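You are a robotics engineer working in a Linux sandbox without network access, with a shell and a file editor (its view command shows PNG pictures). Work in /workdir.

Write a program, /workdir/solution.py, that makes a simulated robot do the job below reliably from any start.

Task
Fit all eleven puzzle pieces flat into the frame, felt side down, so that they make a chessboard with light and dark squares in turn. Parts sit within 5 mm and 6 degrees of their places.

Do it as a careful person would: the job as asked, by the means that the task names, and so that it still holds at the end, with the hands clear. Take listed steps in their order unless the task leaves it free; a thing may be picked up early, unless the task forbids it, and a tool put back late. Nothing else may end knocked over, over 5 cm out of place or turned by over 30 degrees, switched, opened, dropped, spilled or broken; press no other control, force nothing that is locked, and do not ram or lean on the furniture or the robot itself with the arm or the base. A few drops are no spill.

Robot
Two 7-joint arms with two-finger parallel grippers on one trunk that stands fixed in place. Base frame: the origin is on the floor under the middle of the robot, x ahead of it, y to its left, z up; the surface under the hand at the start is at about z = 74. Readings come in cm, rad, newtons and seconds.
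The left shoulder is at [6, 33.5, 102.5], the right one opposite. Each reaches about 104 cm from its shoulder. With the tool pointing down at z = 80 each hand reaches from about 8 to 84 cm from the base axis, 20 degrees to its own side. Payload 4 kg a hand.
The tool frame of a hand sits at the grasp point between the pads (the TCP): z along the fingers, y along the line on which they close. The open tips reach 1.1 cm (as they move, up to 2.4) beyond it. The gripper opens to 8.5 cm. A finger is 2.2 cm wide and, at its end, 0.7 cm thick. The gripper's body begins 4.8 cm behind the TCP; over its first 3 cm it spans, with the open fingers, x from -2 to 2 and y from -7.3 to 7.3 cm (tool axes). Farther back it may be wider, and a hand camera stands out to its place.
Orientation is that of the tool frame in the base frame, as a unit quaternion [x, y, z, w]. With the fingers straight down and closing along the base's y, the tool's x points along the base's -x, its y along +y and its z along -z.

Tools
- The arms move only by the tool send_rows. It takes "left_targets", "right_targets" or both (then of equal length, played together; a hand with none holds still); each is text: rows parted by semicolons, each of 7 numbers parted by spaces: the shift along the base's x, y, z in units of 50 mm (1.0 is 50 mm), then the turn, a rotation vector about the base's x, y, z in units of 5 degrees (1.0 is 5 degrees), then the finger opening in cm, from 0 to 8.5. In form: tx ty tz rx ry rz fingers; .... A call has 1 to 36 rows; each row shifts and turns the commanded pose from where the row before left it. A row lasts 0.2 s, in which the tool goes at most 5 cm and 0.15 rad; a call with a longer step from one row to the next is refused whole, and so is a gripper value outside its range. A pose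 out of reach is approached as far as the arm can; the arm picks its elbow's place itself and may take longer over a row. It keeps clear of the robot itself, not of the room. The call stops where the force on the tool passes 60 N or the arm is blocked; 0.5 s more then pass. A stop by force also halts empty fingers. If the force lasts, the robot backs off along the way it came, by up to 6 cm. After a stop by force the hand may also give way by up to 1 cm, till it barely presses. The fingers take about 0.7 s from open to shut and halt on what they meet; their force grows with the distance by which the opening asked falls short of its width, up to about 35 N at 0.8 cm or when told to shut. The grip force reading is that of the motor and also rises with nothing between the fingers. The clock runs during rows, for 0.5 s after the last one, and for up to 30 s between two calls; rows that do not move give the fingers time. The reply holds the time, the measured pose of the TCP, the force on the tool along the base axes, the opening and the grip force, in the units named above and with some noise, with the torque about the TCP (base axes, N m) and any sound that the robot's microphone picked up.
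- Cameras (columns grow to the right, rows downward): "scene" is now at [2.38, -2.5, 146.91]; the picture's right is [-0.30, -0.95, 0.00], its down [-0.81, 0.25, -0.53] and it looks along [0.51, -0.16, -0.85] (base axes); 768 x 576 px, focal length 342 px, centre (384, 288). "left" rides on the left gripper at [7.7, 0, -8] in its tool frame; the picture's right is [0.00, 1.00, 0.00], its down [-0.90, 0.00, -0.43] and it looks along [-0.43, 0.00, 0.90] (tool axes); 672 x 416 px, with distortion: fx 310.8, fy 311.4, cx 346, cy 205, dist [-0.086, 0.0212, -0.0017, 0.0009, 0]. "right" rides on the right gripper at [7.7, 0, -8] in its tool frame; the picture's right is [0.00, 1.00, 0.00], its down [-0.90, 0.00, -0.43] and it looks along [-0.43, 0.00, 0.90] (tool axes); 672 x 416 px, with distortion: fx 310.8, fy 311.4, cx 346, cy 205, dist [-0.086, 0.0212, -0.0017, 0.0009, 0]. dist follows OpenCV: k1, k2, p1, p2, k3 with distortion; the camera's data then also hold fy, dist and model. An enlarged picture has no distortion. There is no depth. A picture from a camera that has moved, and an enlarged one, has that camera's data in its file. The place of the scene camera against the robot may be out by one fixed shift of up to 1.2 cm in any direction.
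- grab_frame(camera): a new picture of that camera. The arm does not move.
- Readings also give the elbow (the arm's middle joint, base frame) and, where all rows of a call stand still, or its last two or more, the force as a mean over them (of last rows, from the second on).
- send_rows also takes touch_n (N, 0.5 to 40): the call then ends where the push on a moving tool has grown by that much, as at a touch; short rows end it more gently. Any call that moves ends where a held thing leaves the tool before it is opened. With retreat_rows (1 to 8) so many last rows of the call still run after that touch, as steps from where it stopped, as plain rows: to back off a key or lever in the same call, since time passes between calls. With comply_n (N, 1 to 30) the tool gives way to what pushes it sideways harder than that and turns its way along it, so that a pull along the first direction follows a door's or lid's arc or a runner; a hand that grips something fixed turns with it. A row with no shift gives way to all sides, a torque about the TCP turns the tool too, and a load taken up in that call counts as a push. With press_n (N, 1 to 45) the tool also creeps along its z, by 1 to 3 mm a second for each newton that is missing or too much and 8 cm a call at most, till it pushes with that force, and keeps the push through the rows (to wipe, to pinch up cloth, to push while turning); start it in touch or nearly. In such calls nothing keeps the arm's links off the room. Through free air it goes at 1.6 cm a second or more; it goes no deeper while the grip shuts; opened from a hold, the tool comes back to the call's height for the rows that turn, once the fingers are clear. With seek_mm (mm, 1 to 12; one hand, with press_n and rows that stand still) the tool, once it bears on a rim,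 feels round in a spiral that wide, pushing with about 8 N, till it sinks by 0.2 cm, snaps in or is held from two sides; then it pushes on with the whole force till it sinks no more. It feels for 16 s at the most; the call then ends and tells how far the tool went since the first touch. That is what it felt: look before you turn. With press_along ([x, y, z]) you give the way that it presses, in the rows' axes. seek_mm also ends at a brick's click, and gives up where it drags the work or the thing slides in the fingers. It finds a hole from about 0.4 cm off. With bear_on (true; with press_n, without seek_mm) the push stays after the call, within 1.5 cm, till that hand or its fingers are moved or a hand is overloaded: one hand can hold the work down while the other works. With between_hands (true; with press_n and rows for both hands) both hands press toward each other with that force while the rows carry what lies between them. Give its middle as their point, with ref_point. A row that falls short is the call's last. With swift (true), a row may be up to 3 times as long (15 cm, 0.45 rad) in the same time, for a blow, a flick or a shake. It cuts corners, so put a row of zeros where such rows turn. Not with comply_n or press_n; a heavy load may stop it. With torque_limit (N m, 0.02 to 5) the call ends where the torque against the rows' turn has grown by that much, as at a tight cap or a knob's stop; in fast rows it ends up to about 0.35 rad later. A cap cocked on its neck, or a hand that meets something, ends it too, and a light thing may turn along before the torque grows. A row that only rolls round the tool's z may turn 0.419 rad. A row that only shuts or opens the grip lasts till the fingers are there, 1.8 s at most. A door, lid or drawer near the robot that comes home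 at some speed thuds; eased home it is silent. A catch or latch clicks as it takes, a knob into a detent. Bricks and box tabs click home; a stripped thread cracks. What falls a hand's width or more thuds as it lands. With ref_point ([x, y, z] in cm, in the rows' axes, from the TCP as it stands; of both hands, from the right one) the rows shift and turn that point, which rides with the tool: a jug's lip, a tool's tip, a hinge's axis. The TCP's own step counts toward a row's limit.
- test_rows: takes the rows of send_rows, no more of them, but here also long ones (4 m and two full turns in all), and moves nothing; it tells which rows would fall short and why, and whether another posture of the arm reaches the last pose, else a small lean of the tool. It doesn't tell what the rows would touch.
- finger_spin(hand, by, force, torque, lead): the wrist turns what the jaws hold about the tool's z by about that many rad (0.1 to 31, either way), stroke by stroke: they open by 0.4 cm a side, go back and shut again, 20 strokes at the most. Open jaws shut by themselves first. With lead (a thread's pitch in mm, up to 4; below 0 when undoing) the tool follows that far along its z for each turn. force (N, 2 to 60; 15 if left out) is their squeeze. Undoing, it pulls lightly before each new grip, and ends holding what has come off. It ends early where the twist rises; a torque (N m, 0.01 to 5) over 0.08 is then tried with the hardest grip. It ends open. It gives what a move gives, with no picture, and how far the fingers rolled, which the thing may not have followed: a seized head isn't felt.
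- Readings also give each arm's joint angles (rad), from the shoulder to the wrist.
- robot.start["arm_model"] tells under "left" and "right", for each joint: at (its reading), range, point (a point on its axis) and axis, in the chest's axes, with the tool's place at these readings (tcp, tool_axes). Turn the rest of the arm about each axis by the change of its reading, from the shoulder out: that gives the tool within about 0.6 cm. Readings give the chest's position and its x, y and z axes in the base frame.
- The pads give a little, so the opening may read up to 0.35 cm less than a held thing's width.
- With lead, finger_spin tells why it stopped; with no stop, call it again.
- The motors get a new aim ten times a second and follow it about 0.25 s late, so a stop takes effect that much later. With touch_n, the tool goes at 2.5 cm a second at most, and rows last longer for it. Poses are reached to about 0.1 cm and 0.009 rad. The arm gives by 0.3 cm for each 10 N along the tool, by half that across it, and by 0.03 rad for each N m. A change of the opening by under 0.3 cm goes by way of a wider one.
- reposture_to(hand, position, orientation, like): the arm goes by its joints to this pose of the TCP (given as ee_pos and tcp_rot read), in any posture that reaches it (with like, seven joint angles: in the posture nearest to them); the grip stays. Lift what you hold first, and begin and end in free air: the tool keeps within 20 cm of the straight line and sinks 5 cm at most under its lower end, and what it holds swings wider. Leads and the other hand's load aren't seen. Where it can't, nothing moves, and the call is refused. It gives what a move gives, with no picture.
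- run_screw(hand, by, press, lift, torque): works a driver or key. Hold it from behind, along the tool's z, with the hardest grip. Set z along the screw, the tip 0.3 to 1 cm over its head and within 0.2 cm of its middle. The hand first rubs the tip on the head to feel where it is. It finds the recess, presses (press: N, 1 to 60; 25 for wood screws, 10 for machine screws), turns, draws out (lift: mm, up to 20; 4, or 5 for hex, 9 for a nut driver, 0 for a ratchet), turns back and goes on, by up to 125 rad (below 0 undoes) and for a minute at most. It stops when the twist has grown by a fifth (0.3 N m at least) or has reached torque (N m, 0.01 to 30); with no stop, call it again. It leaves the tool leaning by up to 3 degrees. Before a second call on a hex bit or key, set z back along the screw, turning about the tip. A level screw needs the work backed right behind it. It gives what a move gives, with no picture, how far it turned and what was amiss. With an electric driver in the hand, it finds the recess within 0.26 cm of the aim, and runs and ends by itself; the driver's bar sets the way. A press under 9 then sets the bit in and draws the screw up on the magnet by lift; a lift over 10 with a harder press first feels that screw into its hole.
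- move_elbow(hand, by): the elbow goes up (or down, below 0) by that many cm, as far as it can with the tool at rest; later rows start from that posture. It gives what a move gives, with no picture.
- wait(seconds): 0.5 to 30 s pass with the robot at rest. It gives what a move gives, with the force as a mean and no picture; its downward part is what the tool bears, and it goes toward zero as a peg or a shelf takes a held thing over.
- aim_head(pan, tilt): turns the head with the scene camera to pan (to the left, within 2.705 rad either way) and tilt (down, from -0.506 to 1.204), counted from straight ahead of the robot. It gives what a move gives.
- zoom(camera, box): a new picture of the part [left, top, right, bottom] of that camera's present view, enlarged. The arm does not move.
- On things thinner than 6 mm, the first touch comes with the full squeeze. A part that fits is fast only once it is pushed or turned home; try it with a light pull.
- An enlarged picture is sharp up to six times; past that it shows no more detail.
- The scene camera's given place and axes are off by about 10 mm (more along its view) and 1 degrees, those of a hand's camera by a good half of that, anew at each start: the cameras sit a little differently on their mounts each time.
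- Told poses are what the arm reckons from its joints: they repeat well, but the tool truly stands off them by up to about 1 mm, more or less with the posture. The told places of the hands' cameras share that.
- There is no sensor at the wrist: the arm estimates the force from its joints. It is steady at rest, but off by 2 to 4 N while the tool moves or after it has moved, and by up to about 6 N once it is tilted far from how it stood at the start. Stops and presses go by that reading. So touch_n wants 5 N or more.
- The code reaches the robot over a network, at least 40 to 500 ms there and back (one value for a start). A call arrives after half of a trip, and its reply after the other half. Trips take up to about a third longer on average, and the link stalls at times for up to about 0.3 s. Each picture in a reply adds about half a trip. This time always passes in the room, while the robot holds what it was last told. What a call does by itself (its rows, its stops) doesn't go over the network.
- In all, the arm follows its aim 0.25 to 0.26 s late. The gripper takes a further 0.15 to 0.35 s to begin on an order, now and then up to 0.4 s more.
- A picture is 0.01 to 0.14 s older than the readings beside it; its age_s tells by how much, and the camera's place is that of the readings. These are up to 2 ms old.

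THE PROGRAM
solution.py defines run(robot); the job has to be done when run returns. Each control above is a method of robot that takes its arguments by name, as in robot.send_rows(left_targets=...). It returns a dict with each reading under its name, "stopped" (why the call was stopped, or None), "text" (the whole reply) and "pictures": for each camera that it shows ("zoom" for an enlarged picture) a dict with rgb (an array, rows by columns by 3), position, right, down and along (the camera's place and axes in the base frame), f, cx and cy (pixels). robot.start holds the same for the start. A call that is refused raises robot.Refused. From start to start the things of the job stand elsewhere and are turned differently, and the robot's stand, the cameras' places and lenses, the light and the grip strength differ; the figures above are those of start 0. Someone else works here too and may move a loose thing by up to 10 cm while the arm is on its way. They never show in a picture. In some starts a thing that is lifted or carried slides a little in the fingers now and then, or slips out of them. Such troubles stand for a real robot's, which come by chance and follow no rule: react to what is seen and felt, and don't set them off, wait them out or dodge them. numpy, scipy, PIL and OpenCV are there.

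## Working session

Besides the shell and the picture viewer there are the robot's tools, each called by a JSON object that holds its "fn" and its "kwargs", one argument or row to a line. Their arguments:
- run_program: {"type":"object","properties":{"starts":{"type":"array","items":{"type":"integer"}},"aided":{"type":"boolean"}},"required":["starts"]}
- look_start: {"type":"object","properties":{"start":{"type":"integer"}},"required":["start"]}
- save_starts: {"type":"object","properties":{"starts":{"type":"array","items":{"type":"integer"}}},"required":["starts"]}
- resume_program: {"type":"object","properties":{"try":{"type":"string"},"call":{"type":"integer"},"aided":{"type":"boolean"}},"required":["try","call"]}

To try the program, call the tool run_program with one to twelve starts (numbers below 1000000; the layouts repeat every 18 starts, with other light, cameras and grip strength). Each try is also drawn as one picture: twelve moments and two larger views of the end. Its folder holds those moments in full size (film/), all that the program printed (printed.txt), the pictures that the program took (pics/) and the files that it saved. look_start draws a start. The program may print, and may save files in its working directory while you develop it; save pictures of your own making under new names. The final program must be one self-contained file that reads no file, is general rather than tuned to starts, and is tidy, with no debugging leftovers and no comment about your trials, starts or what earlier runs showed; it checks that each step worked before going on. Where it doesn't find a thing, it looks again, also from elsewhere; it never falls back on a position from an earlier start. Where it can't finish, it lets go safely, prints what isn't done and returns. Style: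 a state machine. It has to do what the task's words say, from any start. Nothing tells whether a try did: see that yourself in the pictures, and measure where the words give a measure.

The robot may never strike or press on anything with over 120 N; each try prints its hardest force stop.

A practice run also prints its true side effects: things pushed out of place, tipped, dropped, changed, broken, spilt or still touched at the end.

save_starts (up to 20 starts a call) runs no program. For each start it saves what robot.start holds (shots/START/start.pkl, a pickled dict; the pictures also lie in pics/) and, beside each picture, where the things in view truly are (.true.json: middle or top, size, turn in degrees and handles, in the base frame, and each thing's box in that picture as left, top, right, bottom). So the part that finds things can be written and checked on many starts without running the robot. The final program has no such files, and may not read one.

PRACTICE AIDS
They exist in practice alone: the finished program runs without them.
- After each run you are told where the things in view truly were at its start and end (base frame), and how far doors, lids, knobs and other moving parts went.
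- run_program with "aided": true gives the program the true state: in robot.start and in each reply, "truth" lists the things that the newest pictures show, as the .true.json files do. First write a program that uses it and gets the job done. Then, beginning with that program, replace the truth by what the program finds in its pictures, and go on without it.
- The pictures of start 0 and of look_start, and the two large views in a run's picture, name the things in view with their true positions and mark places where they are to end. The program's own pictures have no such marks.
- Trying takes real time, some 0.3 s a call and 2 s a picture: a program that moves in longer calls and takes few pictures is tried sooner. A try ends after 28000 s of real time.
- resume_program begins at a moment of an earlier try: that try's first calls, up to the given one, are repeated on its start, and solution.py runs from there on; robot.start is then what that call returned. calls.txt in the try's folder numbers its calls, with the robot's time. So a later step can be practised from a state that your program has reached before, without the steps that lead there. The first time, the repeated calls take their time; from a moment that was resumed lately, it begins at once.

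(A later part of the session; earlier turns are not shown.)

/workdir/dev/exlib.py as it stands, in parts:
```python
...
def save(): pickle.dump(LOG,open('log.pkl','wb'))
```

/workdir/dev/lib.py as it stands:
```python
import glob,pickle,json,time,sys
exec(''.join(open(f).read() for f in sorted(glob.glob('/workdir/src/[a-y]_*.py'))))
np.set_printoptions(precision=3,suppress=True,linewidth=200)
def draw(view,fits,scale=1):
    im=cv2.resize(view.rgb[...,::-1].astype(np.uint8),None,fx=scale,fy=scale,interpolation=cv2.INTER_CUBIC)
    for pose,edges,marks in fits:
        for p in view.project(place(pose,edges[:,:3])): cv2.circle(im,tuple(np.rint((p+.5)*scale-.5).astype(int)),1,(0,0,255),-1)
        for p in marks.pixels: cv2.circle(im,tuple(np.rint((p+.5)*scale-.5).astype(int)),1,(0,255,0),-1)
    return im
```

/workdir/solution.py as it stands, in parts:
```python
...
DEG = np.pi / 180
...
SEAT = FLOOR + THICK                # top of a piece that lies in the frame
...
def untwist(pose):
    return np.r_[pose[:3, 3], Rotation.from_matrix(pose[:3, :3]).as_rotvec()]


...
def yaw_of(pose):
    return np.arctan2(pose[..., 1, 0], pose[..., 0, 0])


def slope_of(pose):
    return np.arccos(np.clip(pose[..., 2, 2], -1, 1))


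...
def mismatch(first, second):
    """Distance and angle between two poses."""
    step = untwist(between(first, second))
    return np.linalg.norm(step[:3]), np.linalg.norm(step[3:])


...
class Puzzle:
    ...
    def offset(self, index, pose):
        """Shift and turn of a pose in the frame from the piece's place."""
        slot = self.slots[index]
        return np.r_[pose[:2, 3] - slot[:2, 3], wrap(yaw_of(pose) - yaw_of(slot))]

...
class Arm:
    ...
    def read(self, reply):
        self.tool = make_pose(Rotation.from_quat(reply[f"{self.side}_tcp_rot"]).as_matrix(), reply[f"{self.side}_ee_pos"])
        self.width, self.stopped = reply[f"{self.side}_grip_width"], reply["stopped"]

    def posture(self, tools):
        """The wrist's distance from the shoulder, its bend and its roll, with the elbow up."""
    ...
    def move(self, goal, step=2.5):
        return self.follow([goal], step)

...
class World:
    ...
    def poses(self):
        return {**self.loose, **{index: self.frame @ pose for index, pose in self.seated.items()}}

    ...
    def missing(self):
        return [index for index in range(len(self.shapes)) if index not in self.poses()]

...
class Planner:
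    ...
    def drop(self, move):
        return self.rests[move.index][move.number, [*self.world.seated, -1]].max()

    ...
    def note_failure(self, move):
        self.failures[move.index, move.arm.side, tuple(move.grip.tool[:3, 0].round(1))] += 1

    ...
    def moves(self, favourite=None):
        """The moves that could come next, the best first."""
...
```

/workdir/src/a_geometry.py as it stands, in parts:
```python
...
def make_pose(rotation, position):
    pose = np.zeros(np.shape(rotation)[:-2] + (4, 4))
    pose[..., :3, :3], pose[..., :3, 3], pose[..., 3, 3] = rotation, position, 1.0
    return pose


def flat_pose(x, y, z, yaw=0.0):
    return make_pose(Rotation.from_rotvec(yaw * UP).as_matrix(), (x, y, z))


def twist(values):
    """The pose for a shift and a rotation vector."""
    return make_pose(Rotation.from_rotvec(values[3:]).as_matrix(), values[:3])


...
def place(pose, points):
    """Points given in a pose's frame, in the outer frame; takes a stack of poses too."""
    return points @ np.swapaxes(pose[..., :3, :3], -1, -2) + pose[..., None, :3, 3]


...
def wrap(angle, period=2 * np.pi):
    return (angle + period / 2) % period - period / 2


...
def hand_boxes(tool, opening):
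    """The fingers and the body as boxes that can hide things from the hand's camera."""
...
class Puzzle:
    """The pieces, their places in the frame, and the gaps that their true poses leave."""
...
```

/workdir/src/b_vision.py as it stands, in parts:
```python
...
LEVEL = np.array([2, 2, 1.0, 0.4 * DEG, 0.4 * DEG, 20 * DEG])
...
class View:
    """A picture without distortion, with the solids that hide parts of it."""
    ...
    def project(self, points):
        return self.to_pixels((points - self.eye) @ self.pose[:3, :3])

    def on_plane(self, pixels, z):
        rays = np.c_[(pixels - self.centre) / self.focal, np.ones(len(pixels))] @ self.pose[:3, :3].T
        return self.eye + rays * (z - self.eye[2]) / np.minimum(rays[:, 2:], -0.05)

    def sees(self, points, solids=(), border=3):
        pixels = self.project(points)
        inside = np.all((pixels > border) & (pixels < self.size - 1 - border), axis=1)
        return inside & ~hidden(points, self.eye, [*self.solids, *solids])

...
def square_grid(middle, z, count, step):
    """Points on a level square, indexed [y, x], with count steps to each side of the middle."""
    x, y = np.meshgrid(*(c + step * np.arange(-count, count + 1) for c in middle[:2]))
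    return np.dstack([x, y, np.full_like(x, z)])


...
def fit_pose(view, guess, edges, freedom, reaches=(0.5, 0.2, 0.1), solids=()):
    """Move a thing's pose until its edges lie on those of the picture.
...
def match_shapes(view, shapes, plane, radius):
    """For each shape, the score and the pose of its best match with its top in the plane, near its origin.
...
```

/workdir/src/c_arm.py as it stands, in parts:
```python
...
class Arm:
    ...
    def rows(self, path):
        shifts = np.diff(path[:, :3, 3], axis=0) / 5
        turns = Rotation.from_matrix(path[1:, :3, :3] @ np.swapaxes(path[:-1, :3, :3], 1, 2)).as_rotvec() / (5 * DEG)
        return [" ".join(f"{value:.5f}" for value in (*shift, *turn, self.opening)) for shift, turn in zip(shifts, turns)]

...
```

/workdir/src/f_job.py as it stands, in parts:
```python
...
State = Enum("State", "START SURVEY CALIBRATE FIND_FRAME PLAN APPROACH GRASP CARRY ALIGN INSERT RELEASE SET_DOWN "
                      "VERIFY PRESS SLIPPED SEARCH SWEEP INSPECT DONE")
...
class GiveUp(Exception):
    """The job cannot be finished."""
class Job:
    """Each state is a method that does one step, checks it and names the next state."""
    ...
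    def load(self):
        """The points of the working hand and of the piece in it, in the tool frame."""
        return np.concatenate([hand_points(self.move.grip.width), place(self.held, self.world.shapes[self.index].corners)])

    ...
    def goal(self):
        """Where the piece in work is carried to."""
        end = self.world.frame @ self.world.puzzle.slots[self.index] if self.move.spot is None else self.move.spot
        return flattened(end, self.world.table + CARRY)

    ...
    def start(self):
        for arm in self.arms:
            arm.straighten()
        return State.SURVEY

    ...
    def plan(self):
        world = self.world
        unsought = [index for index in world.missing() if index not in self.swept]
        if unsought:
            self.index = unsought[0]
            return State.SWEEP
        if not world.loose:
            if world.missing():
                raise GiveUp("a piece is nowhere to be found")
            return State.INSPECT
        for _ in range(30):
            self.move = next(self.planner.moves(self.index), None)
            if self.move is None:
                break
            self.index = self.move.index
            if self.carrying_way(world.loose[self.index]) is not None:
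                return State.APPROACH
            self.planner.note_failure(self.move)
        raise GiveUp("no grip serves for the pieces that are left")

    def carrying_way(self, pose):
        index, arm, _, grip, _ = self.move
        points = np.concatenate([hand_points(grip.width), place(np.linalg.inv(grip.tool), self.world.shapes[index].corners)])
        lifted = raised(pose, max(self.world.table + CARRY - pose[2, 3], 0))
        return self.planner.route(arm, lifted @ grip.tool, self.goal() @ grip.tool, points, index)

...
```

```bash
cd /workdir && wc -l src/*.py && python - <<'E'
p='/workdir/src/f_job.py'; s=open(p).read()
old=s[s.index("        for self.move in self.planner.moves(self.index):"):s.index("    def carrying_way")]
new='''        for _ in range(30):
            self.move = next(self.planner.moves(self.index), None)
            if self.move is None:
                break
            self.index = self.move.index
            if self.carrying_way(world.loose[self.index]) is not None:
                return State.APPROACH
            self.planner.note_failure(self.move)
        raise GiveUp("no grip serves for the pieces that are left")

'''
s=s.replace(old,new); open(p,'w').write(s)
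E
cat > dev/tail.py <<'E'


# ===== development logging (not part of the final program) =====
import pickle as _pk, time as _time, traceback as _tb
np.set_printoptions(precision=2, suppress=True, linewidth=220)
_LOG = []
_F = []
def _log(*a):
    _F.append(' '.join(str(x) for x in a))
class _Rec:
    def __init__(s, robot):
        s._r = robot; s.start = robot.start; s.Refused = robot.Refused; s.truth = robot.start.get('truth'); s.n = 0; s.last = robot.start
        _LOG.append(('start', {}, robot.start))
    def __getattr__(s, name):
        def call(**k):
            s.n += 1
            try:
                r = getattr(s._r, name)(**k)
            except s.Refused as e:
                _log('   !! refused', s.n, name, e); _LOG.append((name, k, 'REFUSED ' + str(e))); raise
            q = dict(r)
            q['pictures'] = {c: {**p, 'rgb': cv2.imencode('.png', np.asarray(p['rgb']))[1].tobytes()} for c, p in (r.get('pictures') or {}).items()}
            _LOG.append((name, k, q))
            if r.get('truth'): s.truth = r['truth']
            if 'left_ee_pos' in r: s.last = r
            extra = [l for l in r['text'].split('\n') if l.strip() and not l.startswith(('left_', 'right_', 'chest', 'head', 'clock')) and 'joints allow' not in l]
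            if name == 'test_rows':
                if 'fall short' in r['text']: _log('   !! test', s.n, r['text'][:260])
            elif name in ('send_rows', 'reposture_to') and (r['stopped'] or extra):
                side = 'left' if 'left_targets' in k or k.get('hand') == 'left' else 'right'
                _log('   #', s.n, name, 'z%.2f' % r[side + '_ee_pos'][2], 'F', r[side + '_contact_force'], 'g', r[side + '_grip_width'], str(r['stopped'])[:110], str(extra)[:200] if not r['stopped'] else str([e for e in extra if 'sound' in e.lower() or 'hear' in e.lower()]))
            return r
        return call
def _ps(p):
    return '(%.2f %.2f %.2f y%.1f s%.1f)' % (*p[:3, 3], yaw_of(p) / DEG, slope_of(p) / DEG)
def _off(w, i, p):
    o = w.puzzle.offset(i, p); return '[%+.2f %+.2f %+.1fd z%+.2f s%.1f]' % (o[0], o[1], o[2] / DEG, p[2, 3] - SEAT, slope_of(p) / DEG)
def _wrap(cls, name, after):
    f = getattr(cls, name)
    def g(self, *a, **k):
        r = f(self, *a, **k); after(self, r, *a, **k); return r
    setattr(cls, name, g)
def _truth(job, i):
    ts = [t for t in (job.robot.truth or []) if t['name'] == 'puzzle piece']
    p = job.world.poses().get(i)
    if not ts or p is None: return ''
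    t = min(ts, key=lambda t: np.linalg.norm(np.array(t['centre'][:2]) - p[:2, 3]))
    return 'truth %s y%s t%s' % (t['centre'], t['yaw'], t['tilt'])
_T0 = _time.time()
def _state(name):
    f = getattr(Job, name)
    def g(self):
        n0 = self.robot.n
        r = f(self); w = self.world; x = ''
        if name == 'plan' and r is State.APPROACH:
            m = self.move; x = 'piece %d %s w%.1f lean%.0f depth%.2f drop%.2f spot %s at %s' % (m.index, m.arm.side, m.grip.width, m.grip.lean / DEG, m.grip.depth, self.planner.drop(m), m.spot is not None and _ps(m.spot), _ps(w.loose[m.index]))
        elif name in ('approach', 'search', 'sweep', 'set_down') and self.index in w.poses(): x = _ps(w.poses()[self.index]) + ' ' + _truth(self, self.index)
        elif name == 'survey': x = 'frame %s missing %s' % (_ps(w.frame), w.missing())
        elif name == 'calibrate': x = 'table %.3f ' % w.table + ' '.join(str(untwist(a.mount) * [1, 1, 1, 57.3, 57.3, 57.3]) for a in self.arms)
        elif name == 'find_frame': x = _ps(w.frame) + ' head ' + str(untwist(self.head_mount) * [1, 1, 1, 57.3, 57.3, 57.3])
        elif name in ('verify', 'inspect'): x = ' '.join('%d:%+.2f,%+.2f,%+.1f' % (i, *(w.puzzle.offset(i, p) * [1, 1, 57.3])) for i, p in w.seated.items()) + ' ' + _truth(self, self.index)
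        if name in ('approach', 'carry'):
            a = self.arm; x += ' q %s model %s' % (np.array(self.robot.last[a.side + '_joint angles']), np.array(a.posture(a.tool)))
        if name == 'grasp': x = 'width %.2f' % self.arm.width
        _log('%s->%s calls %d-%d t%.0f r%.0f' % (name.upper(), r.name, n0 + 1, self.robot.n, self.robot.last['clock'], _time.time() - _T0), x)
        return r
    setattr(Job, name, g)
for _s in State:
    if _s is not State.DONE: _state(_s.name.lower())
_wrap(Job, 'see_both', lambda j, r: _log('   both', j.robot.n, r is not None and _off(j.world, j.index, r), 'inhand', untwist(j.move.grip.tool @ j.held) * [1, 1, 1, 57.3, 57.3, 57.3], 'board', j.board is not None and _ps(j.board)))
_wrap(World, 'file', lambda w, r, i, p: _log('   file', i, _off(w, i, p), i in w.seated))
_wrap(Puzzle, 'best_pose', lambda z, r, i, seated, alone=False: _log('   best', 'alone' if alone else 'all', z.offset(i, r[0]) * [1, 1, 57.3], 'gap %.3f' % r[1]))
_wrap(Arm, 'settle', lambda a, r, goal: _log('   settle err', (a.tool[:3, 3] - goal[:3, 3]), '%.2fd' % (mismatch(a.tool, goal)[1] / DEG)))
_sm = solve_mount
def solve_mount(s, t):
    r = _sm(s, t); _log('   mount', len(s), untwist(r[0]) * [1, 1, 1, 57.3, 57.3, 57.3], _ps(r[1]), 'worst %.1f' % r[2]); return r
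def run(robot):
    try:
        Job(_Rec(robot)).run()
    except Exception:
        _log(_tb.format_exc()); print(_tb.format_exc()[-500:])
    finally:
        open('dev_log.txt', 'w').write('\n'.join(_F) + '\n')
        _pk.dump(_LOG, open('dev_log.pkl', 'wb'))
E
cat > build.sh <<'E'
#!/bin/bash
# ./build.sh dev|final
cd /workdir; cat src/[a-y]_*.py > solution.py
if [ "$1" = dev ]; then cat dev/tail.py >> solution.py; fi
python -m py_compile solution.py && wc -l solution.py
E
chmod +x build.sh && ./build.sh dev
```

```text
  335 src/a_geometry.py
  262 src/b_vision.py
  130 src/c_arm.py
  189 src/d_world.py
  212 src/e_plan.py
  468 src/f_job.py
 1596 total
1683 solution.py
```

{"fn": "run_program", "kwargs": {
  "starts": [0,6],
  "aided": true
}}

```text
start 0: the program ran to its end; ended at 197 s after 115 calls; force stops 0; side effects: none; picture: runs/006_start0/film.png
truly, at the start (base frame, cm): puzzle frame middle [48.7, -12.0, 74.8], turned -90.0 degrees; puzzle piece middle [32.5, -1.5, 74.9], turned 86.0 degrees; puzzle piece middle [57.8, -40.7, 74.9], turned 13.0 degrees; puzzle piece middle [71.8, -16.3, 74.9], turned 116.0 degrees; puzzle piece middle [69.1, 5.9, 74.9], turned -149.0 degrees; puzzle piece middle [31.3, -35.9, 74.9], turned -59.0 degrees; puzzle piece middle [42.4, 18.3, 74.9], turned -68.0 degrees; puzzle piece middle [57.4, 25.7, 74.9], turned 13.0 degrees; puzzle piece middle [42.7, -50.9, 74.9], turned 146.0 degrees; puzzle piece middle [32.2, 8.3, 74.9], turned -91.0 degrees; puzzle piece middle [32.0, -21.9, 74.9], turned -127.0 degrees; puzzle piece middle [41.3, 7.4, 74.9], turned -63.0 degrees; trackball ball middle [44.3, -39.1, 76.5], turned 152.0 degrees; small dish middle [44.3, -39.1, 75.1], turned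 -116.0 degrees
truly, at the end (base frame, cm): puzzle frame middle [48.7, -12.0, 74.8], turned -90.0 degrees; puzzle piece middle [32.5, -1.5, 74.9], turned 86.0 degrees; puzzle piece middle [57.8, -40.7, 74.9], turned 13.0 degrees; puzzle piece middle [71.8, -16.3, 74.9], turned 116.0 degrees; puzzle piece middle [69.1, 5.9, 74.9], turned -149.0 degrees; puzzle piece middle [31.3, -35.9, 74.9], turned -59.0 degrees; puzzle piece middle [42.4, 18.3, 74.9], turned -68.0 degrees; puzzle piece middle [57.4, 25.7, 74.9], turned 13.0 degrees; puzzle piece middle [42.7, -50.9, 74.9], turned 146.0 degrees; puzzle piece middle [32.2, 8.3, 74.9], turned -91.0 degrees; puzzle piece middle [32.0, -21.9, 74.9], turned -127.0 degrees; puzzle piece middle [41.3, 7.4, 74.9], turned -63.0 degrees; trackball ball middle [44.3, -39.1, 76.5], turned 152.0 degrees; small dish middle [44.3, -39.1, 75.1], turned -116.0 degrees; new gear middle [44.7, -66.0, 76.0], turned -90.0 degrees; gear cover middle [34.7, -70.0, 75.3], turned -90.0 degrees
Not finished (too many tries at CALIBRATE). Pieces not in the frame: L./DL/LD/D., .DL/.LD/LD., .L.L/LDLD, .D/DL/.D/.L, LD/DL/L./D., LD/DL/.D, .D./DLD/.DL, .DL/DLD/..L, LDL/DL./L.., .D./DL./LDL, LDLD/DL...

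start 6: the program ran to its end; ended at 374 s after 296 calls; force stops 0; side effects: none; picture: runs/006_start6/film.png
truly, at the start (base frame, cm): puzzle frame middle [77.7, -5.5, 74.8], turned -101.0 degrees; puzzle piece middle [59.4, -11.1, 74.9], turned -149.0 degrees; puzzle piece middle [56.3, -22.4, 74.9], turned -33.0 degrees; puzzle piece middle [63.4, -41.2, 74.9], turned 9.0 degrees; puzzle piece middle [79.3, 22.0, 74.9], turned 106.0 degrees; puzzle piece middle [71.9, -26.0, 74.9], turned 103.0 degrees; puzzle piece middle [51.1, 9.4, 74.9], turned 97.0 degrees; puzzle piece middle [57.5, 29.2, 74.9], turned -81.0 degrees; puzzle piece middle [54.3, -1.2, 74.9], turned 14.0 degrees; puzzle piece middle [67.3, 34.3, 74.9], turned -41.0 degrees; puzzle piece middle [55.1, 18.0, 74.9], turned 4.0 degrees; puzzle piece middle [64.2, 12.2, 74.9], turned -60.0 degrees; trackball ball middle [76.0, -41.1, 76.5], turned -157.0 degrees
truly, at the end (base frame, cm): puzzle frame middle [77.7, -5.5, 74.8], turned -101.0 degrees; puzzle piece middle [71.1, -8.4, 75.7], turned -10.0 degrees; puzzle piece middle [56.3, -22.4, 74.9], turned -33.0 degrees; puzzle piece middle [63.4, -41.2, 74.9], turned 9.0 degrees; puzzle piece middle [79.3, 22.0, 74.9], turned 106.0 degrees; puzzle piece middle [71.9, -26.0, 74.9], turned 103.0 degrees; puzzle piece middle [51.1, 9.4, 74.9], turned 97.0 degrees; puzzle piece middle [57.5, 29.2, 74.9], turned -81.0 degrees; puzzle piece middle [54.3, -1.2, 74.9], turned 14.0 degrees; puzzle piece middle [67.3, 34.3, 74.9], turned -41.0 degrees; puzzle piece middle [55.1, 18.0, 74.9], turned 4.0 degrees; puzzle piece middle [64.2, 12.2, 74.9], turned -60.0 degrees; gear cover middle [54.7, -60.0, 75.3], turned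 -90.0 degrees; new gear middle [64.7, -56.0, 76.0], turned -90.0 degrees; output gear middle [64.7, -64.0, 76.9], turned -90.0 degrees; gear holder middle [64.7, -60.0, 75.0], turned -90.0 degrees
Not finished (too many tries at SEARCH). Pieces not in the frame: .DL/.LD/LD., .L.L/LDLD, .D/DL/.D/.L, LD/DL/L./D., LD/DL/.D, .D./DLD/.DL, .DL/DLD/..L, LDL/DL./L.., .D./DL./LDL, LDLD/DL...
```

```bash
cd /workdir && cut -c1-260 runs/006_start0/dev_log.txt | head -30; echo; cut -c1-260 runs/006_start6/dev_log.txt | head -60
```

```text
START->SURVEY calls 1-2 t25 r27 
SURVEY->CALIBRATE calls 3-11 t27 r38 frame (47.69 -11.83 74.00 y-0.7 s0.0) missing []
CALIBRATE->CALIBRATE calls 12-26 t55 r63 table 74.000 [0. 0. 0. 0. 0. 0.] [0. 0. 0. 0. 0. 0.]
CALIBRATE->CALIBRATE calls 27-37 t69 r78 table 74.000 [0. 0. 0. 0. 0. 0.] [0. 0. 0. 0. 0. 0.]
CALIBRATE->CALIBRATE calls 38-38 t70 r79 table 74.000 [0. 0. 0. 0. 0. 0.] [0. 0. 0. 0. 0. 0.]
CALIBRATE->CALIBRATE calls 39-53 t95 r107 table 74.000 [0. 0. 0. 0. 0. 0.] [0. 0. 0. 0. 0. 0.]
CALIBRATE->CALIBRATE calls 54-68 t119 r135 table 74.000 [0. 0. 0. 0. 0. 0.] [0. 0. 0. 0. 0. 0.]
CALIBRATE->CALIBRATE calls 69-83 t143 r160 table 74.000 [0. 0. 0. 0. 0. 0.] [0. 0. 0. 0. 0. 0.]
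CALIBRATE->CALIBRATE calls 84-98 t168 r188 table 74.000 [0. 0. 0. 0. 0. 0.] [0. 0. 0. 0. 0. 0.]
CALIBRATE->CALIBRATE calls 99-113 t192 r216 table 74.000 [0. 0. 0. 0. 0. 0.] [0. 0. 0. 0. 0. 0.]

START->SURVEY calls 1-2 t25 r28 
SURVEY->CALIBRATE calls 3-7 t26 r35 frame (78.32 -4.44 74.00 y-11.5 s0.0) missing []
CALIBRATE->CALIBRATE calls 8-22 t55 r65 table 74.000 [0. 0. 0. 0. 0. 0.] [0. 0. 0. 0. 0. 0.]
   mount 4 [ 0.88  0.08  0.56 -0.61  0.05  0.1 ] (64.19 12.18 75.80 y-59.3 s0.0) worst 0.7
   # 41 send_rows z78.27 F [-3.6, 2.0, 2.5] g 0.0 stopped in row 18 (left hand): the force on the tool changed by as much as was asked; the commanded pose now l []
   mount 4 [ 0.88  0.13  0.5  -0.54  0.05  0.11] (64.19 12.18 75.87 y-59.3 s0.0) worst 0.7
CALIBRATE->CALIBRATE calls 23-42 t86 r97 table 74.070 [ 0.88  0.13  0.5  -0.54  0.05  0.11] [0. 0. 0. 0. 0. 0.]
CALIBRATE->CALIBRATE calls 43-59 t111 r130 table 74.070 [ 0.88  0.13  0.5  -0.54  0.05  0.11] [0. 0. 0. 0. 0. 0.]
   mount 4 [-0.35 -0.58 -0.06 -0.59 -0.43 -0.3 ] (51.16 9.41 75.87 y97.5 s0.0) worst 0.7
   # 78 send_rows z78.22 F [1.1, -0.2, 2.0] g 0.0 stopped in row 21 (right hand): the force on the tool changed by as much as was asked; the commanded pose now  []
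   mount 4 [-0.35 -0.62 -0.01 -0.63 -0.44 -0.3 ] (51.16 9.41 75.82 y97.5 s0.0) worst 0.7
CALIBRATE->FIND_FRAME calls 60-79 t144 r171 table 74.045 [ 0.88  0.13  0.5  -0.54  0.05  0.11] [-0.35 -0.62 -0.01 -0.63 -0.44 -0.3 ]
FIND_FRAME->SURVEY calls 80-82 t148 r176 (77.80 -5.59 74.04 y-10.4 s0.0) head [ 0.72 -0.13  0.41 -0.09  0.33 -0.36]
SURVEY->PLAN calls 83-89 t153 r189 frame (77.80 -5.59 74.04 y-10.4 s0.0) missing []
PLAN->APPROACH calls 90-89 t153 r189 piece 0 right w3.9 lean10 depth0.78 drop0.00 spot False at (59.33 -11.06 75.84 y-148.6 s0.0)
APPROACH->GRASP calls 90-93 t160 r196 (59.44 -11.15 75.84 y-148.6 s0.0) truth [59.4, -11.1, 74.9] y-149.0 t0 q [ 0.47  0.84 -0.03  1.34  0.24  0.96 -1.65] model [58.22  0.97 -1.64]
   settle err [0.01 0.04 0.04] 0.08d
GRASP->CARRY calls 94-100 t171 r208 width 3.92
CARRY->ALIGN calls 101-102 t176 r216  q [ 0.05  1.2  -0.8   0.81  0.63  1.22  0.81] model [67.48  1.15  1.15]
   both 103 [-0.04 -0.05 +0.7d z+2.80 s1.7] inhand [0.01 0.07 0.15 1.23 1.51 0.8 ] board (77.76 -5.53 74.04 y-10.4 s0.1)
   best alone [ 0.12  0.12 -0.02] gap 0.215
   settle err [-0.04 -0.05 -0.08] 0.23d
   both 107 [+0.08 +0.09 -0.3d z+2.04 s0.3] inhand [-0.02  0.09  0.12  1.06  1.46  0.54] board (77.74 -5.54 74.04 y-10.4 s0.1)
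   best alone [ 0.12  0.12 -0.02] gap 0.215
   settle err [0.03 0.03 0.01] 0.32d
ALIGN->INSERT calls 103-110 t184 r230 
   both 112 [+0.16 +0.16 -0.4d z+0.23 s0.2] inhand [0.   0.07 0.12 1.21 1.56 0.48] board (77.76 -5.57 74.02 y-10.4 s0.1)
   best all [0. 0. 0.] gap 0.100
INSERT->RELEASE calls 111-114 t192 r243 
RELEASE->VERIFY calls 115-116 t196 r247 
   file 0 [+0.00 +0.02 -0.1d z+0.19 s2.4] False
VERIFY->PRESS calls 117-117 t196 r249  truth [71.1, -8.4, 75.7] y-11.0 t0
PRESS->VERIFY calls 118-122 t204 r259 
VERIFY->SEARCH calls 123-123 t204 r260  
   file 0 [-0.00 -0.05 -0.0d z+0.01 s1.5] True
SEARCH->PLAN calls 124-126 t206 r264 (71.13 -8.45 76.64 y-10.5 s0.0) truth [71.1, -8.4, 75.7] y-10.0 t0
PLAN->APPROACH calls 127-126 t206 r264 piece 1 right w5.9 lean10 depth0.78 drop0.00 spot False at (56.21 -22.30 75.84 y-33.6 s0.0)
APPROACH->SEARCH calls 127-129 t212 r270  q [ 0.24  0.68 -0.07  1.72  0.31  0.65 -1.12] model [48.71  0.64 -1.08]
   file 1 [-15.03 -15.39 -23.2d z-0.80 s0.0] False
SEARCH->PLAN calls 130-132 t214 r274 (56.34 -22.34 75.84 y-33.6 s0.0) truth [56.3, -22.4, 74.9] y-33.0 t0
PLAN->APPROACH calls 133-132 t214 r274 piece 1 right w5.9 lean10 depth0.78 drop0.00 spot False at (56.34 -22.34 75.84 y-33.6 s0.0)
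APPROACH->SEARCH calls 133-135 t217 r278  q [ 0.23  0.69 -0.09  1.7   0.3   0.67 -1.11] model [49.21  0.66 -1.05]
   file 1 [-15.03 -15.41 -23.1d z-0.80 s0.0] False
SEARCH->PLAN calls 136-138 t220 r282 (56.34 -22.36 75.84 y-33.5 s0.0) truth [56.3, -22.4, 74.9] y-33.0 t0
PLAN->APPROACH calls 139-138 t220 r282 piece 1 right w5.9 lean10 depth0.78 drop0.00 spot False at (56.34 -22.36 75.84 y-33.5 s0.0)
APPROACH->SEARCH calls 139-141 t223 r285  q [ 0.24  0.68 -0.07  1.71  0.29  0.65 -1.1 ] model [49.    0.65 -1.06]
   file 1 [-15.04 -15.42 -23.0d z-0.80 s0.0] False
SEARCH->PLAN calls 142-144 t225 r289 (56.32 -22.36 75.84 y-33.5 s0.0) truth [56.3, -22.4, 74.9] y-33.0 t0
PLAN->APPROACH calls 145-144 t225 r289 piece 1 right w5.9 lean10 depth0.78 drop0.00 spot False at (56.32 -22.36 75.84 y-33.5 s0.0)
APPROACH->SEARCH calls 145-147 t228 r293  q [ 0.24  0.69 -0.07  1.7   0.29  0.67 -1.1 ] model [49.14  0.66 -1.05]
   file 1 [-15.03 -15.43 -22.4d z-0.72 s8.1] False
SEARCH->PLAN calls 148-150 t231 r298 (56.33 -22.37 75.93 y-32.8 s8.1) truth [56.3, -22.4, 74.9] y-33.0 t0
PLAN->APPROACH calls 151-150 t231 r298 piece 1 right w5.9 lean10 depth0.78 drop0.00 spot False at (56.33 -22.37 75.93 y-32.8 s8.1)
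APPROACH->PLAN calls 151-153 t235 r303 (56.32 -22.40 75.81 y-32.9 s0.8) truth [56.3, -22.4, 74.9] y-33.0 t0 q [ 0.4   0.72  0.05  1.67  0.36  0.74 -1.2 ] model [50.35  0.76 -1.24]
PLAN->APPROACH calls 154-153 t235 r304 piece 1 right w5.9 lean10 depth0.78 drop0.00 spot False at (56.32 -22.40 75.81 y-32.9 s0.8)
APPROACH->SEARCH calls 154-156 t237 r307  q [ 0.26  0.69 -0.05  1.7   0.28  0.67 -1.08] model [49.28  0.67 -1.05]
   file 1 [-15.04 -15.41 -23.1d z-0.80 s0.0] False
SEARCH->PLAN calls 157-159 t240 r311 (56.33 -22.35 75.84 y-33.5 s0.0) truth [56.3, -22.4, 74.9] y-33.0 t0
PLAN->APPROACH calls 160-159 t240 r312 piece 1 right w5.9 lean10 depth0.78 drop0.00 spot False at (56.33 -22.35 75.84 y-33.5 s0.0)
APPROACH->SEARCH calls 160-162 t242 r315  q [ 0.25  0.69 -0.06  1.7   0.28  0.66 -1.09] model [49.22  0.66 -1.05]
```

```bash
cd /workdir && cat >> dev/lib.py <<'E'
def load_log(run):
    L=pickle.load(open(f'/workdir/runs/{run}/dev_log.pkl','rb'))
    for name,k,r in L[1:]:
        if isinstance(r,dict):
            for p in r['pictures'].values(): p['rgb']=cv2.imdecode(np.frombuffer(p['rgb'],np.uint8),cv2.IMREAD_UNCHANGED)
    return L
def hand_view(L,n,mount=np.eye(4)):
    side=L[n][1]['camera']
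    r=next(x[2] for x in L[n::-1] if isinstance(x[2],dict) and side+'_ee_pos' in x[2] and (x[0]=='start' or side+'_targets' in x[1] or x[1].get('hand')==side))
    tool=make_pose(Rotation.from_quat(r[side+'_tcp_rot']).as_matrix(),r[side+'_ee_pos'])
    v=View(L[n][2]['pictures']['zoom'],mount,[hand_boxes(tool,r[side+'_grip_width'])]); v.tool=tool
    return v
def sheet(ims,path,cols=2):
    h,w=ims[0].shape[:2]; ims=[cv2.resize(i,(w,h)) for i in ims]
    ims=ims+[np.zeros_like(ims[0])]*(-len(ims)%cols)
    cv2.imwrite(path,np.vstack([np.hstack(ims[i:i+cols]) for i in range(0,len(ims),cols)]))
def mnt(v): return twist(np.array(v)*[1,1,1,DEG,DEG,DEG])
E
cat > /tmp/t1.py <<'E'
exec(open('dev/lib.py').read())
Z=Puzzle()
ims=[]
for run,ns,m in (('006_start0',(14,17,20,23,26),np.eye(4)),('006_start6',(129,132),mnt([-0.35,-0.62,-0.01,-0.63,-0.44,-0.3]))):
    L=load_log(run)
    for n in ns:
        v=hand_view(L,n,m)
        c=v.on_plane(v.centre[None],75.8)[0]
        ms=match_shapes(v,Z.shapes,flat_pose(*c),5); i=int(np.argmax([x[0] for x in ms])); 
        f=fit_pose(v,ms[i][1],Z.shapes[i].edges,LEVEL,(0.6,0.3,0.1))
        print(run,n,i,'%.1f'%ms[i][0],'sup %.2f'%f.support,len(f.marks.points),f.pose[:3,3])
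        ims.append(draw(v,[(f.pose,Z.shapes[i].edges,f.marks)]))
sheet(ims[:4]+ims[5:],'/tmp/a.png')
E
python /tmp/t1.py
```

```text
006_start0 14 3 4.3 sup 0.91 59 [69.524  5.943 75.075]Traceback (most recent call last):
  File "/tmp/t1.py", line 7, in <module>
    v=hand_view(L,n,m)
  File "<string>", line 17, in hand_view
KeyError: 'camera'
```

View /tmp/a.png

```text
The path /tmp/a.png does not exist. Please provide a valid path.
```

```bash
cd /workdir && cat >> dev/lib.py <<'E'
def zooms(L,a=0,b=10**6): return [n for n,x in enumerate(L) if a<=n<=b and x[0]=='zoom' and x[1]['camera']!='scene']
E
sed -i 's/(14,17,20,23,26),np.eye/(12,26),np.eye/; s/(129,132),mnt/(129,132),mnt/; s/for n in ns:/for n in zooms(L,*ns):/; s/sheet(ims\[:4\]+ims\[5:\]/sheet(ims[:4]+ims[-2:]/' /tmp/t1.py && python /tmp/t1.py
```

```text
006_start0 14 3 4.3 sup 0.91 59 [69.524  5.943 75.075]
006_start0 20 3 3.5 sup 0.78 39 [69.351  5.735 75.213]
006_start0 26 3 2.8 sup 0.95 52 [69.219  6.131 75.229]
006_start6 129 1 3.0 sup 1.00 70 [ 56.325 -22.408  75.86 ]
006_start6 132 1 5.0 sup 0.82 70 [ 56.341 -22.337  75.695]
```

View /tmp/a.png

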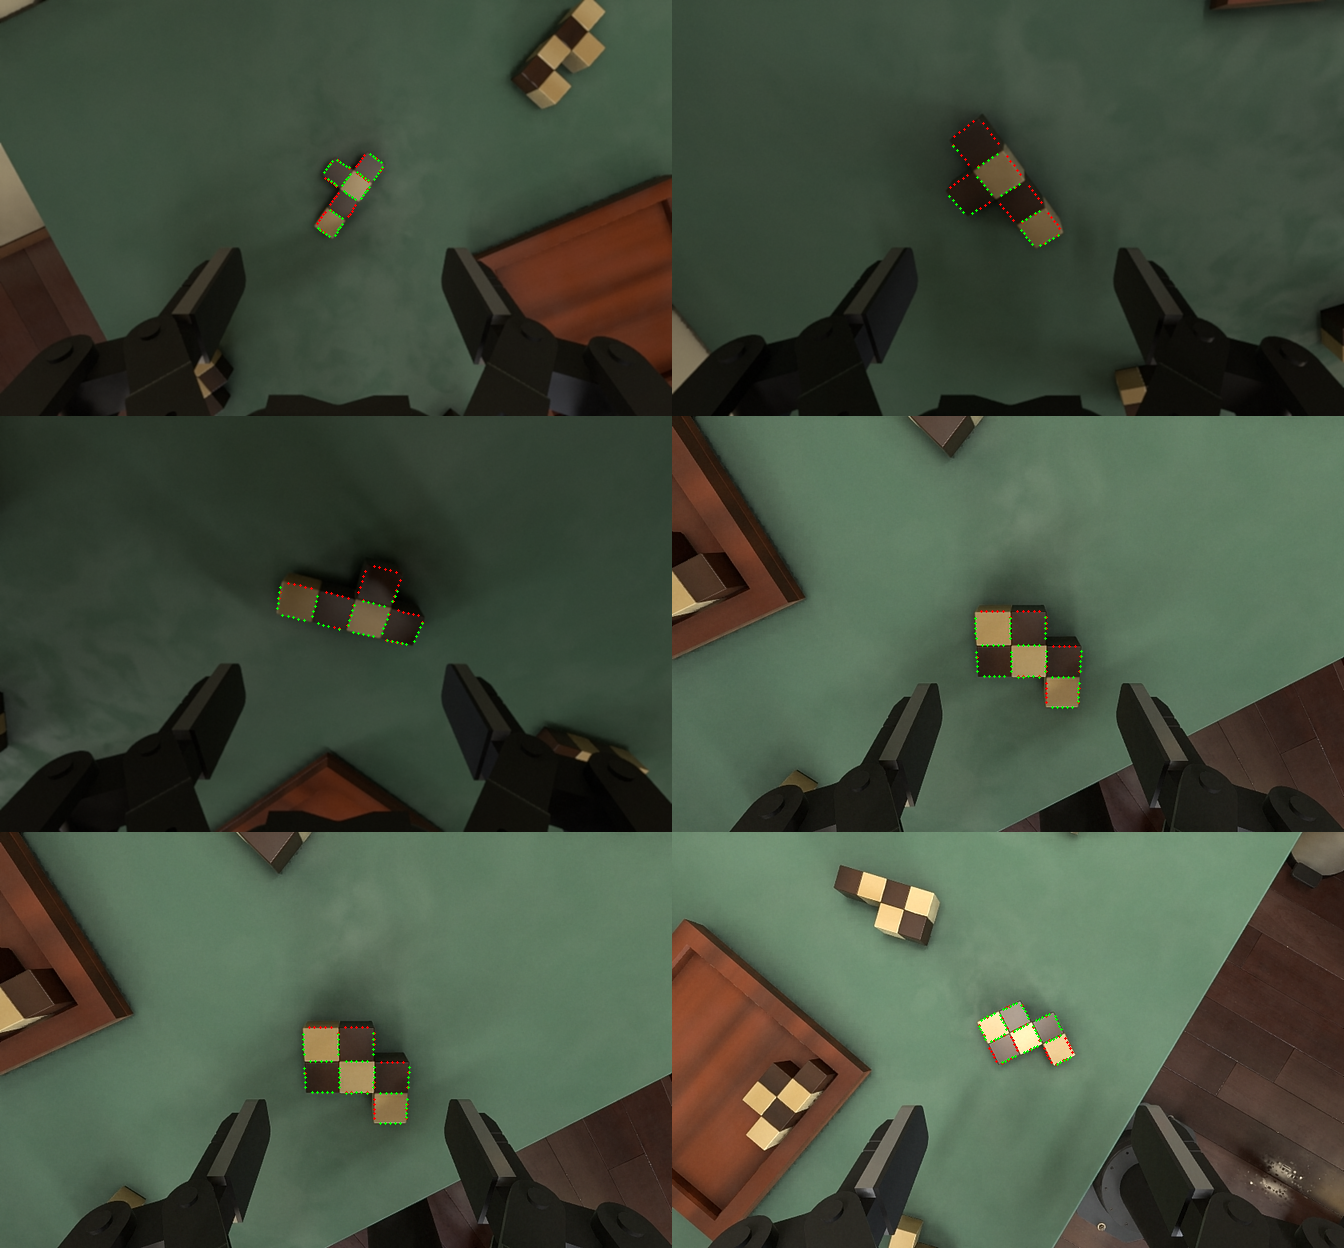

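```bash
cd /workdir && cat > /tmp/t2.py <<'E'
exec(open('dev/lib.py').read())
Z=Puzzle(); rows=[]
def collect(v,st,tag,rad=2.5):
    th=json.load(open(f'shots/{st}/pics/000_scene.true.json'))['things']
    ps=[x for x in th if x['name']=='puzzle piece']; fr=[x for x in th if x['name']=='puzzle frame'][0]
    img=cv2.GaussianBlur(v.rgb,(0,0),0.8)+4
    if v.table.sum()<3000: return
    t=np.median(np.log(img[v.table][:,1:2]/img[v.table][:,[0,2]]),0); tg=np.median(img[v.table][:,1])
    def add(kind,pts):
        px=np.rint(v.project(pts)).astype(int); c=img[px[:,1],px[:,0]]
        for r,g,b in c: rows.append((kind,tag,t[0]-np.log(g/r),np.log(g/b)-t[1],np.log(g/tg),t[0],t[1]))
    for i,x in enumerate(ps):
        P=flat_pose(*x['centre'][:2],75.8,x['yaw']*DEG); sh=Z.shapes[i]
        if not v.sees(place(P,sh.corners),border=10).all(): continue
        s,g=match_shapes(v,[sh],flat_pose(*P[:3,3]),rad)[0]
        if abs(wrap(yaw_of(g)-yaw_of(P)))>0.15: continue
        f=fit_pose(v,g,sh.edges,LEVEL,(0.6,0.3,0.1))
        if f.support<0.7: continue
        pts=place(f.pose,sh.tops); add(0,pts[sh.light]); add(1,pts[~sh.light])
    F=flat_pose(*fr['centre'][:2],74.8,fr['yaw']*DEG); pts=place(F,square_grid((0,0),0,1,5).reshape(-1,3)); pts=pts[v.sees(pts,border=10)]
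    if len(pts) and not(st==6 and tag==0): add(2,pts)
for run,st in (('006_start0',0),('006_start6',6)):
    L=load_log(run)
    for n in zooms(L,0,135): collect(hand_view(L,n),st,0)
for st in (0,1,2,5,6,7,9,12,13,15,16):
    for l in pickle.load(open(f'runs/005_start{st}/log.pkl','rb'))[1:]: collect(View(l['pic']),st,1,3.5)
R=np.array(rows); np.save('/tmp/col.npy',R)
im=np.full((500,1500,3),255,np.uint8)
for k,tag,w,y,g,_,_ in R:
    col=[(0,160,230),(60,0,0),(0,0,255)][int(k)]
    for ox,(a,b) in enumerate([(w/1.2,(y+.5)/1.2),((g+2)/3.5,(y+.5)/1.2),((g+2)/3.5,w/1.2)]):
        cv2.circle(im,(int(ox*500+a*500),int(500-b*500)),3 if tag==0 else 1,col,1)
cv2.imwrite('/tmp/a.png',im)
for tag in (0,1):
  for k in range(3):
    r=R[(R[:,0]==k)&(R[:,1]==tag)]; print(tag,k,len(r),np.percentile(r[:,2:],(0.5,5,50,95,99.5),axis=0).T.round(2).tolist())
E
python /tmp/t2.py
```

```text
0 0 135 [[0.31, 0.36, 0.39, 0.43, 0.44], [0.03, 0.07, 0.17, 0.25, 0.27], [-0.03, 0.12, 0.34, 0.56, 0.62], [0.19, 0.2, 0.21, 0.24, 0.24], [0.2, 0.2, 0.21, 0.23, 0.23]]
0 1 154 [[0.31, 0.33, 0.46, 0.59, 0.63], [-0.13, -0.12, -0.01, 0.15, 0.19], [-1.3, -1.09, -0.65, 0.05, 0.14], [0.19, 0.2, 0.21, 0.24, 0.24], [0.2, 0.2, 0.21, 0.23, 0.23]]
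0 2 18 [[0.79, 0.88, 0.92, 0.95, 0.95], [0.12, 0.28, 0.34, 0.42, 0.43], [-0.61, -0.61, -0.49, -0.39, -0.31], [0.21, 0.21, 0.21, 0.22, 0.22], [0.22, 0.22, 0.22, 0.23, 0.23]]
1 0 407 [[0.37, 0.38, 0.4, 0.44, 0.44], [0.12, 0.14, 0.18, 0.25, 0.26], [0.2, 0.28, 0.42, 0.51, 0.56], [0.16, 0.17, 0.21, 0.3, 0.3], [0.17, 0.18, 0.21, 0.25, 0.25]]
1 1 406 [[0.36, 0.4, 0.51, 0.6, 0.62], [-0.09, -0.06, 0.06, 0.11, 0.15], [-0.99, -0.91, -0.75, -0.44, -0.32], [0.16, 0.17, 0.21, 0.3, 0.3], [0.16, 0.18, 0.21, 0.25, 0.25]]
1 2 137 [[0.62, 0.65, 0.79, 0.86, 0.87], [0.0, 0.03, 0.15, 0.26, 0.29], [-0.71, -0.67, -0.47, -0.32, -0.24], [0.17, 0.17, 0.21, 0.3, 0.3], [0.17, 0.18, 0.21, 0.25, 0.25]]
```

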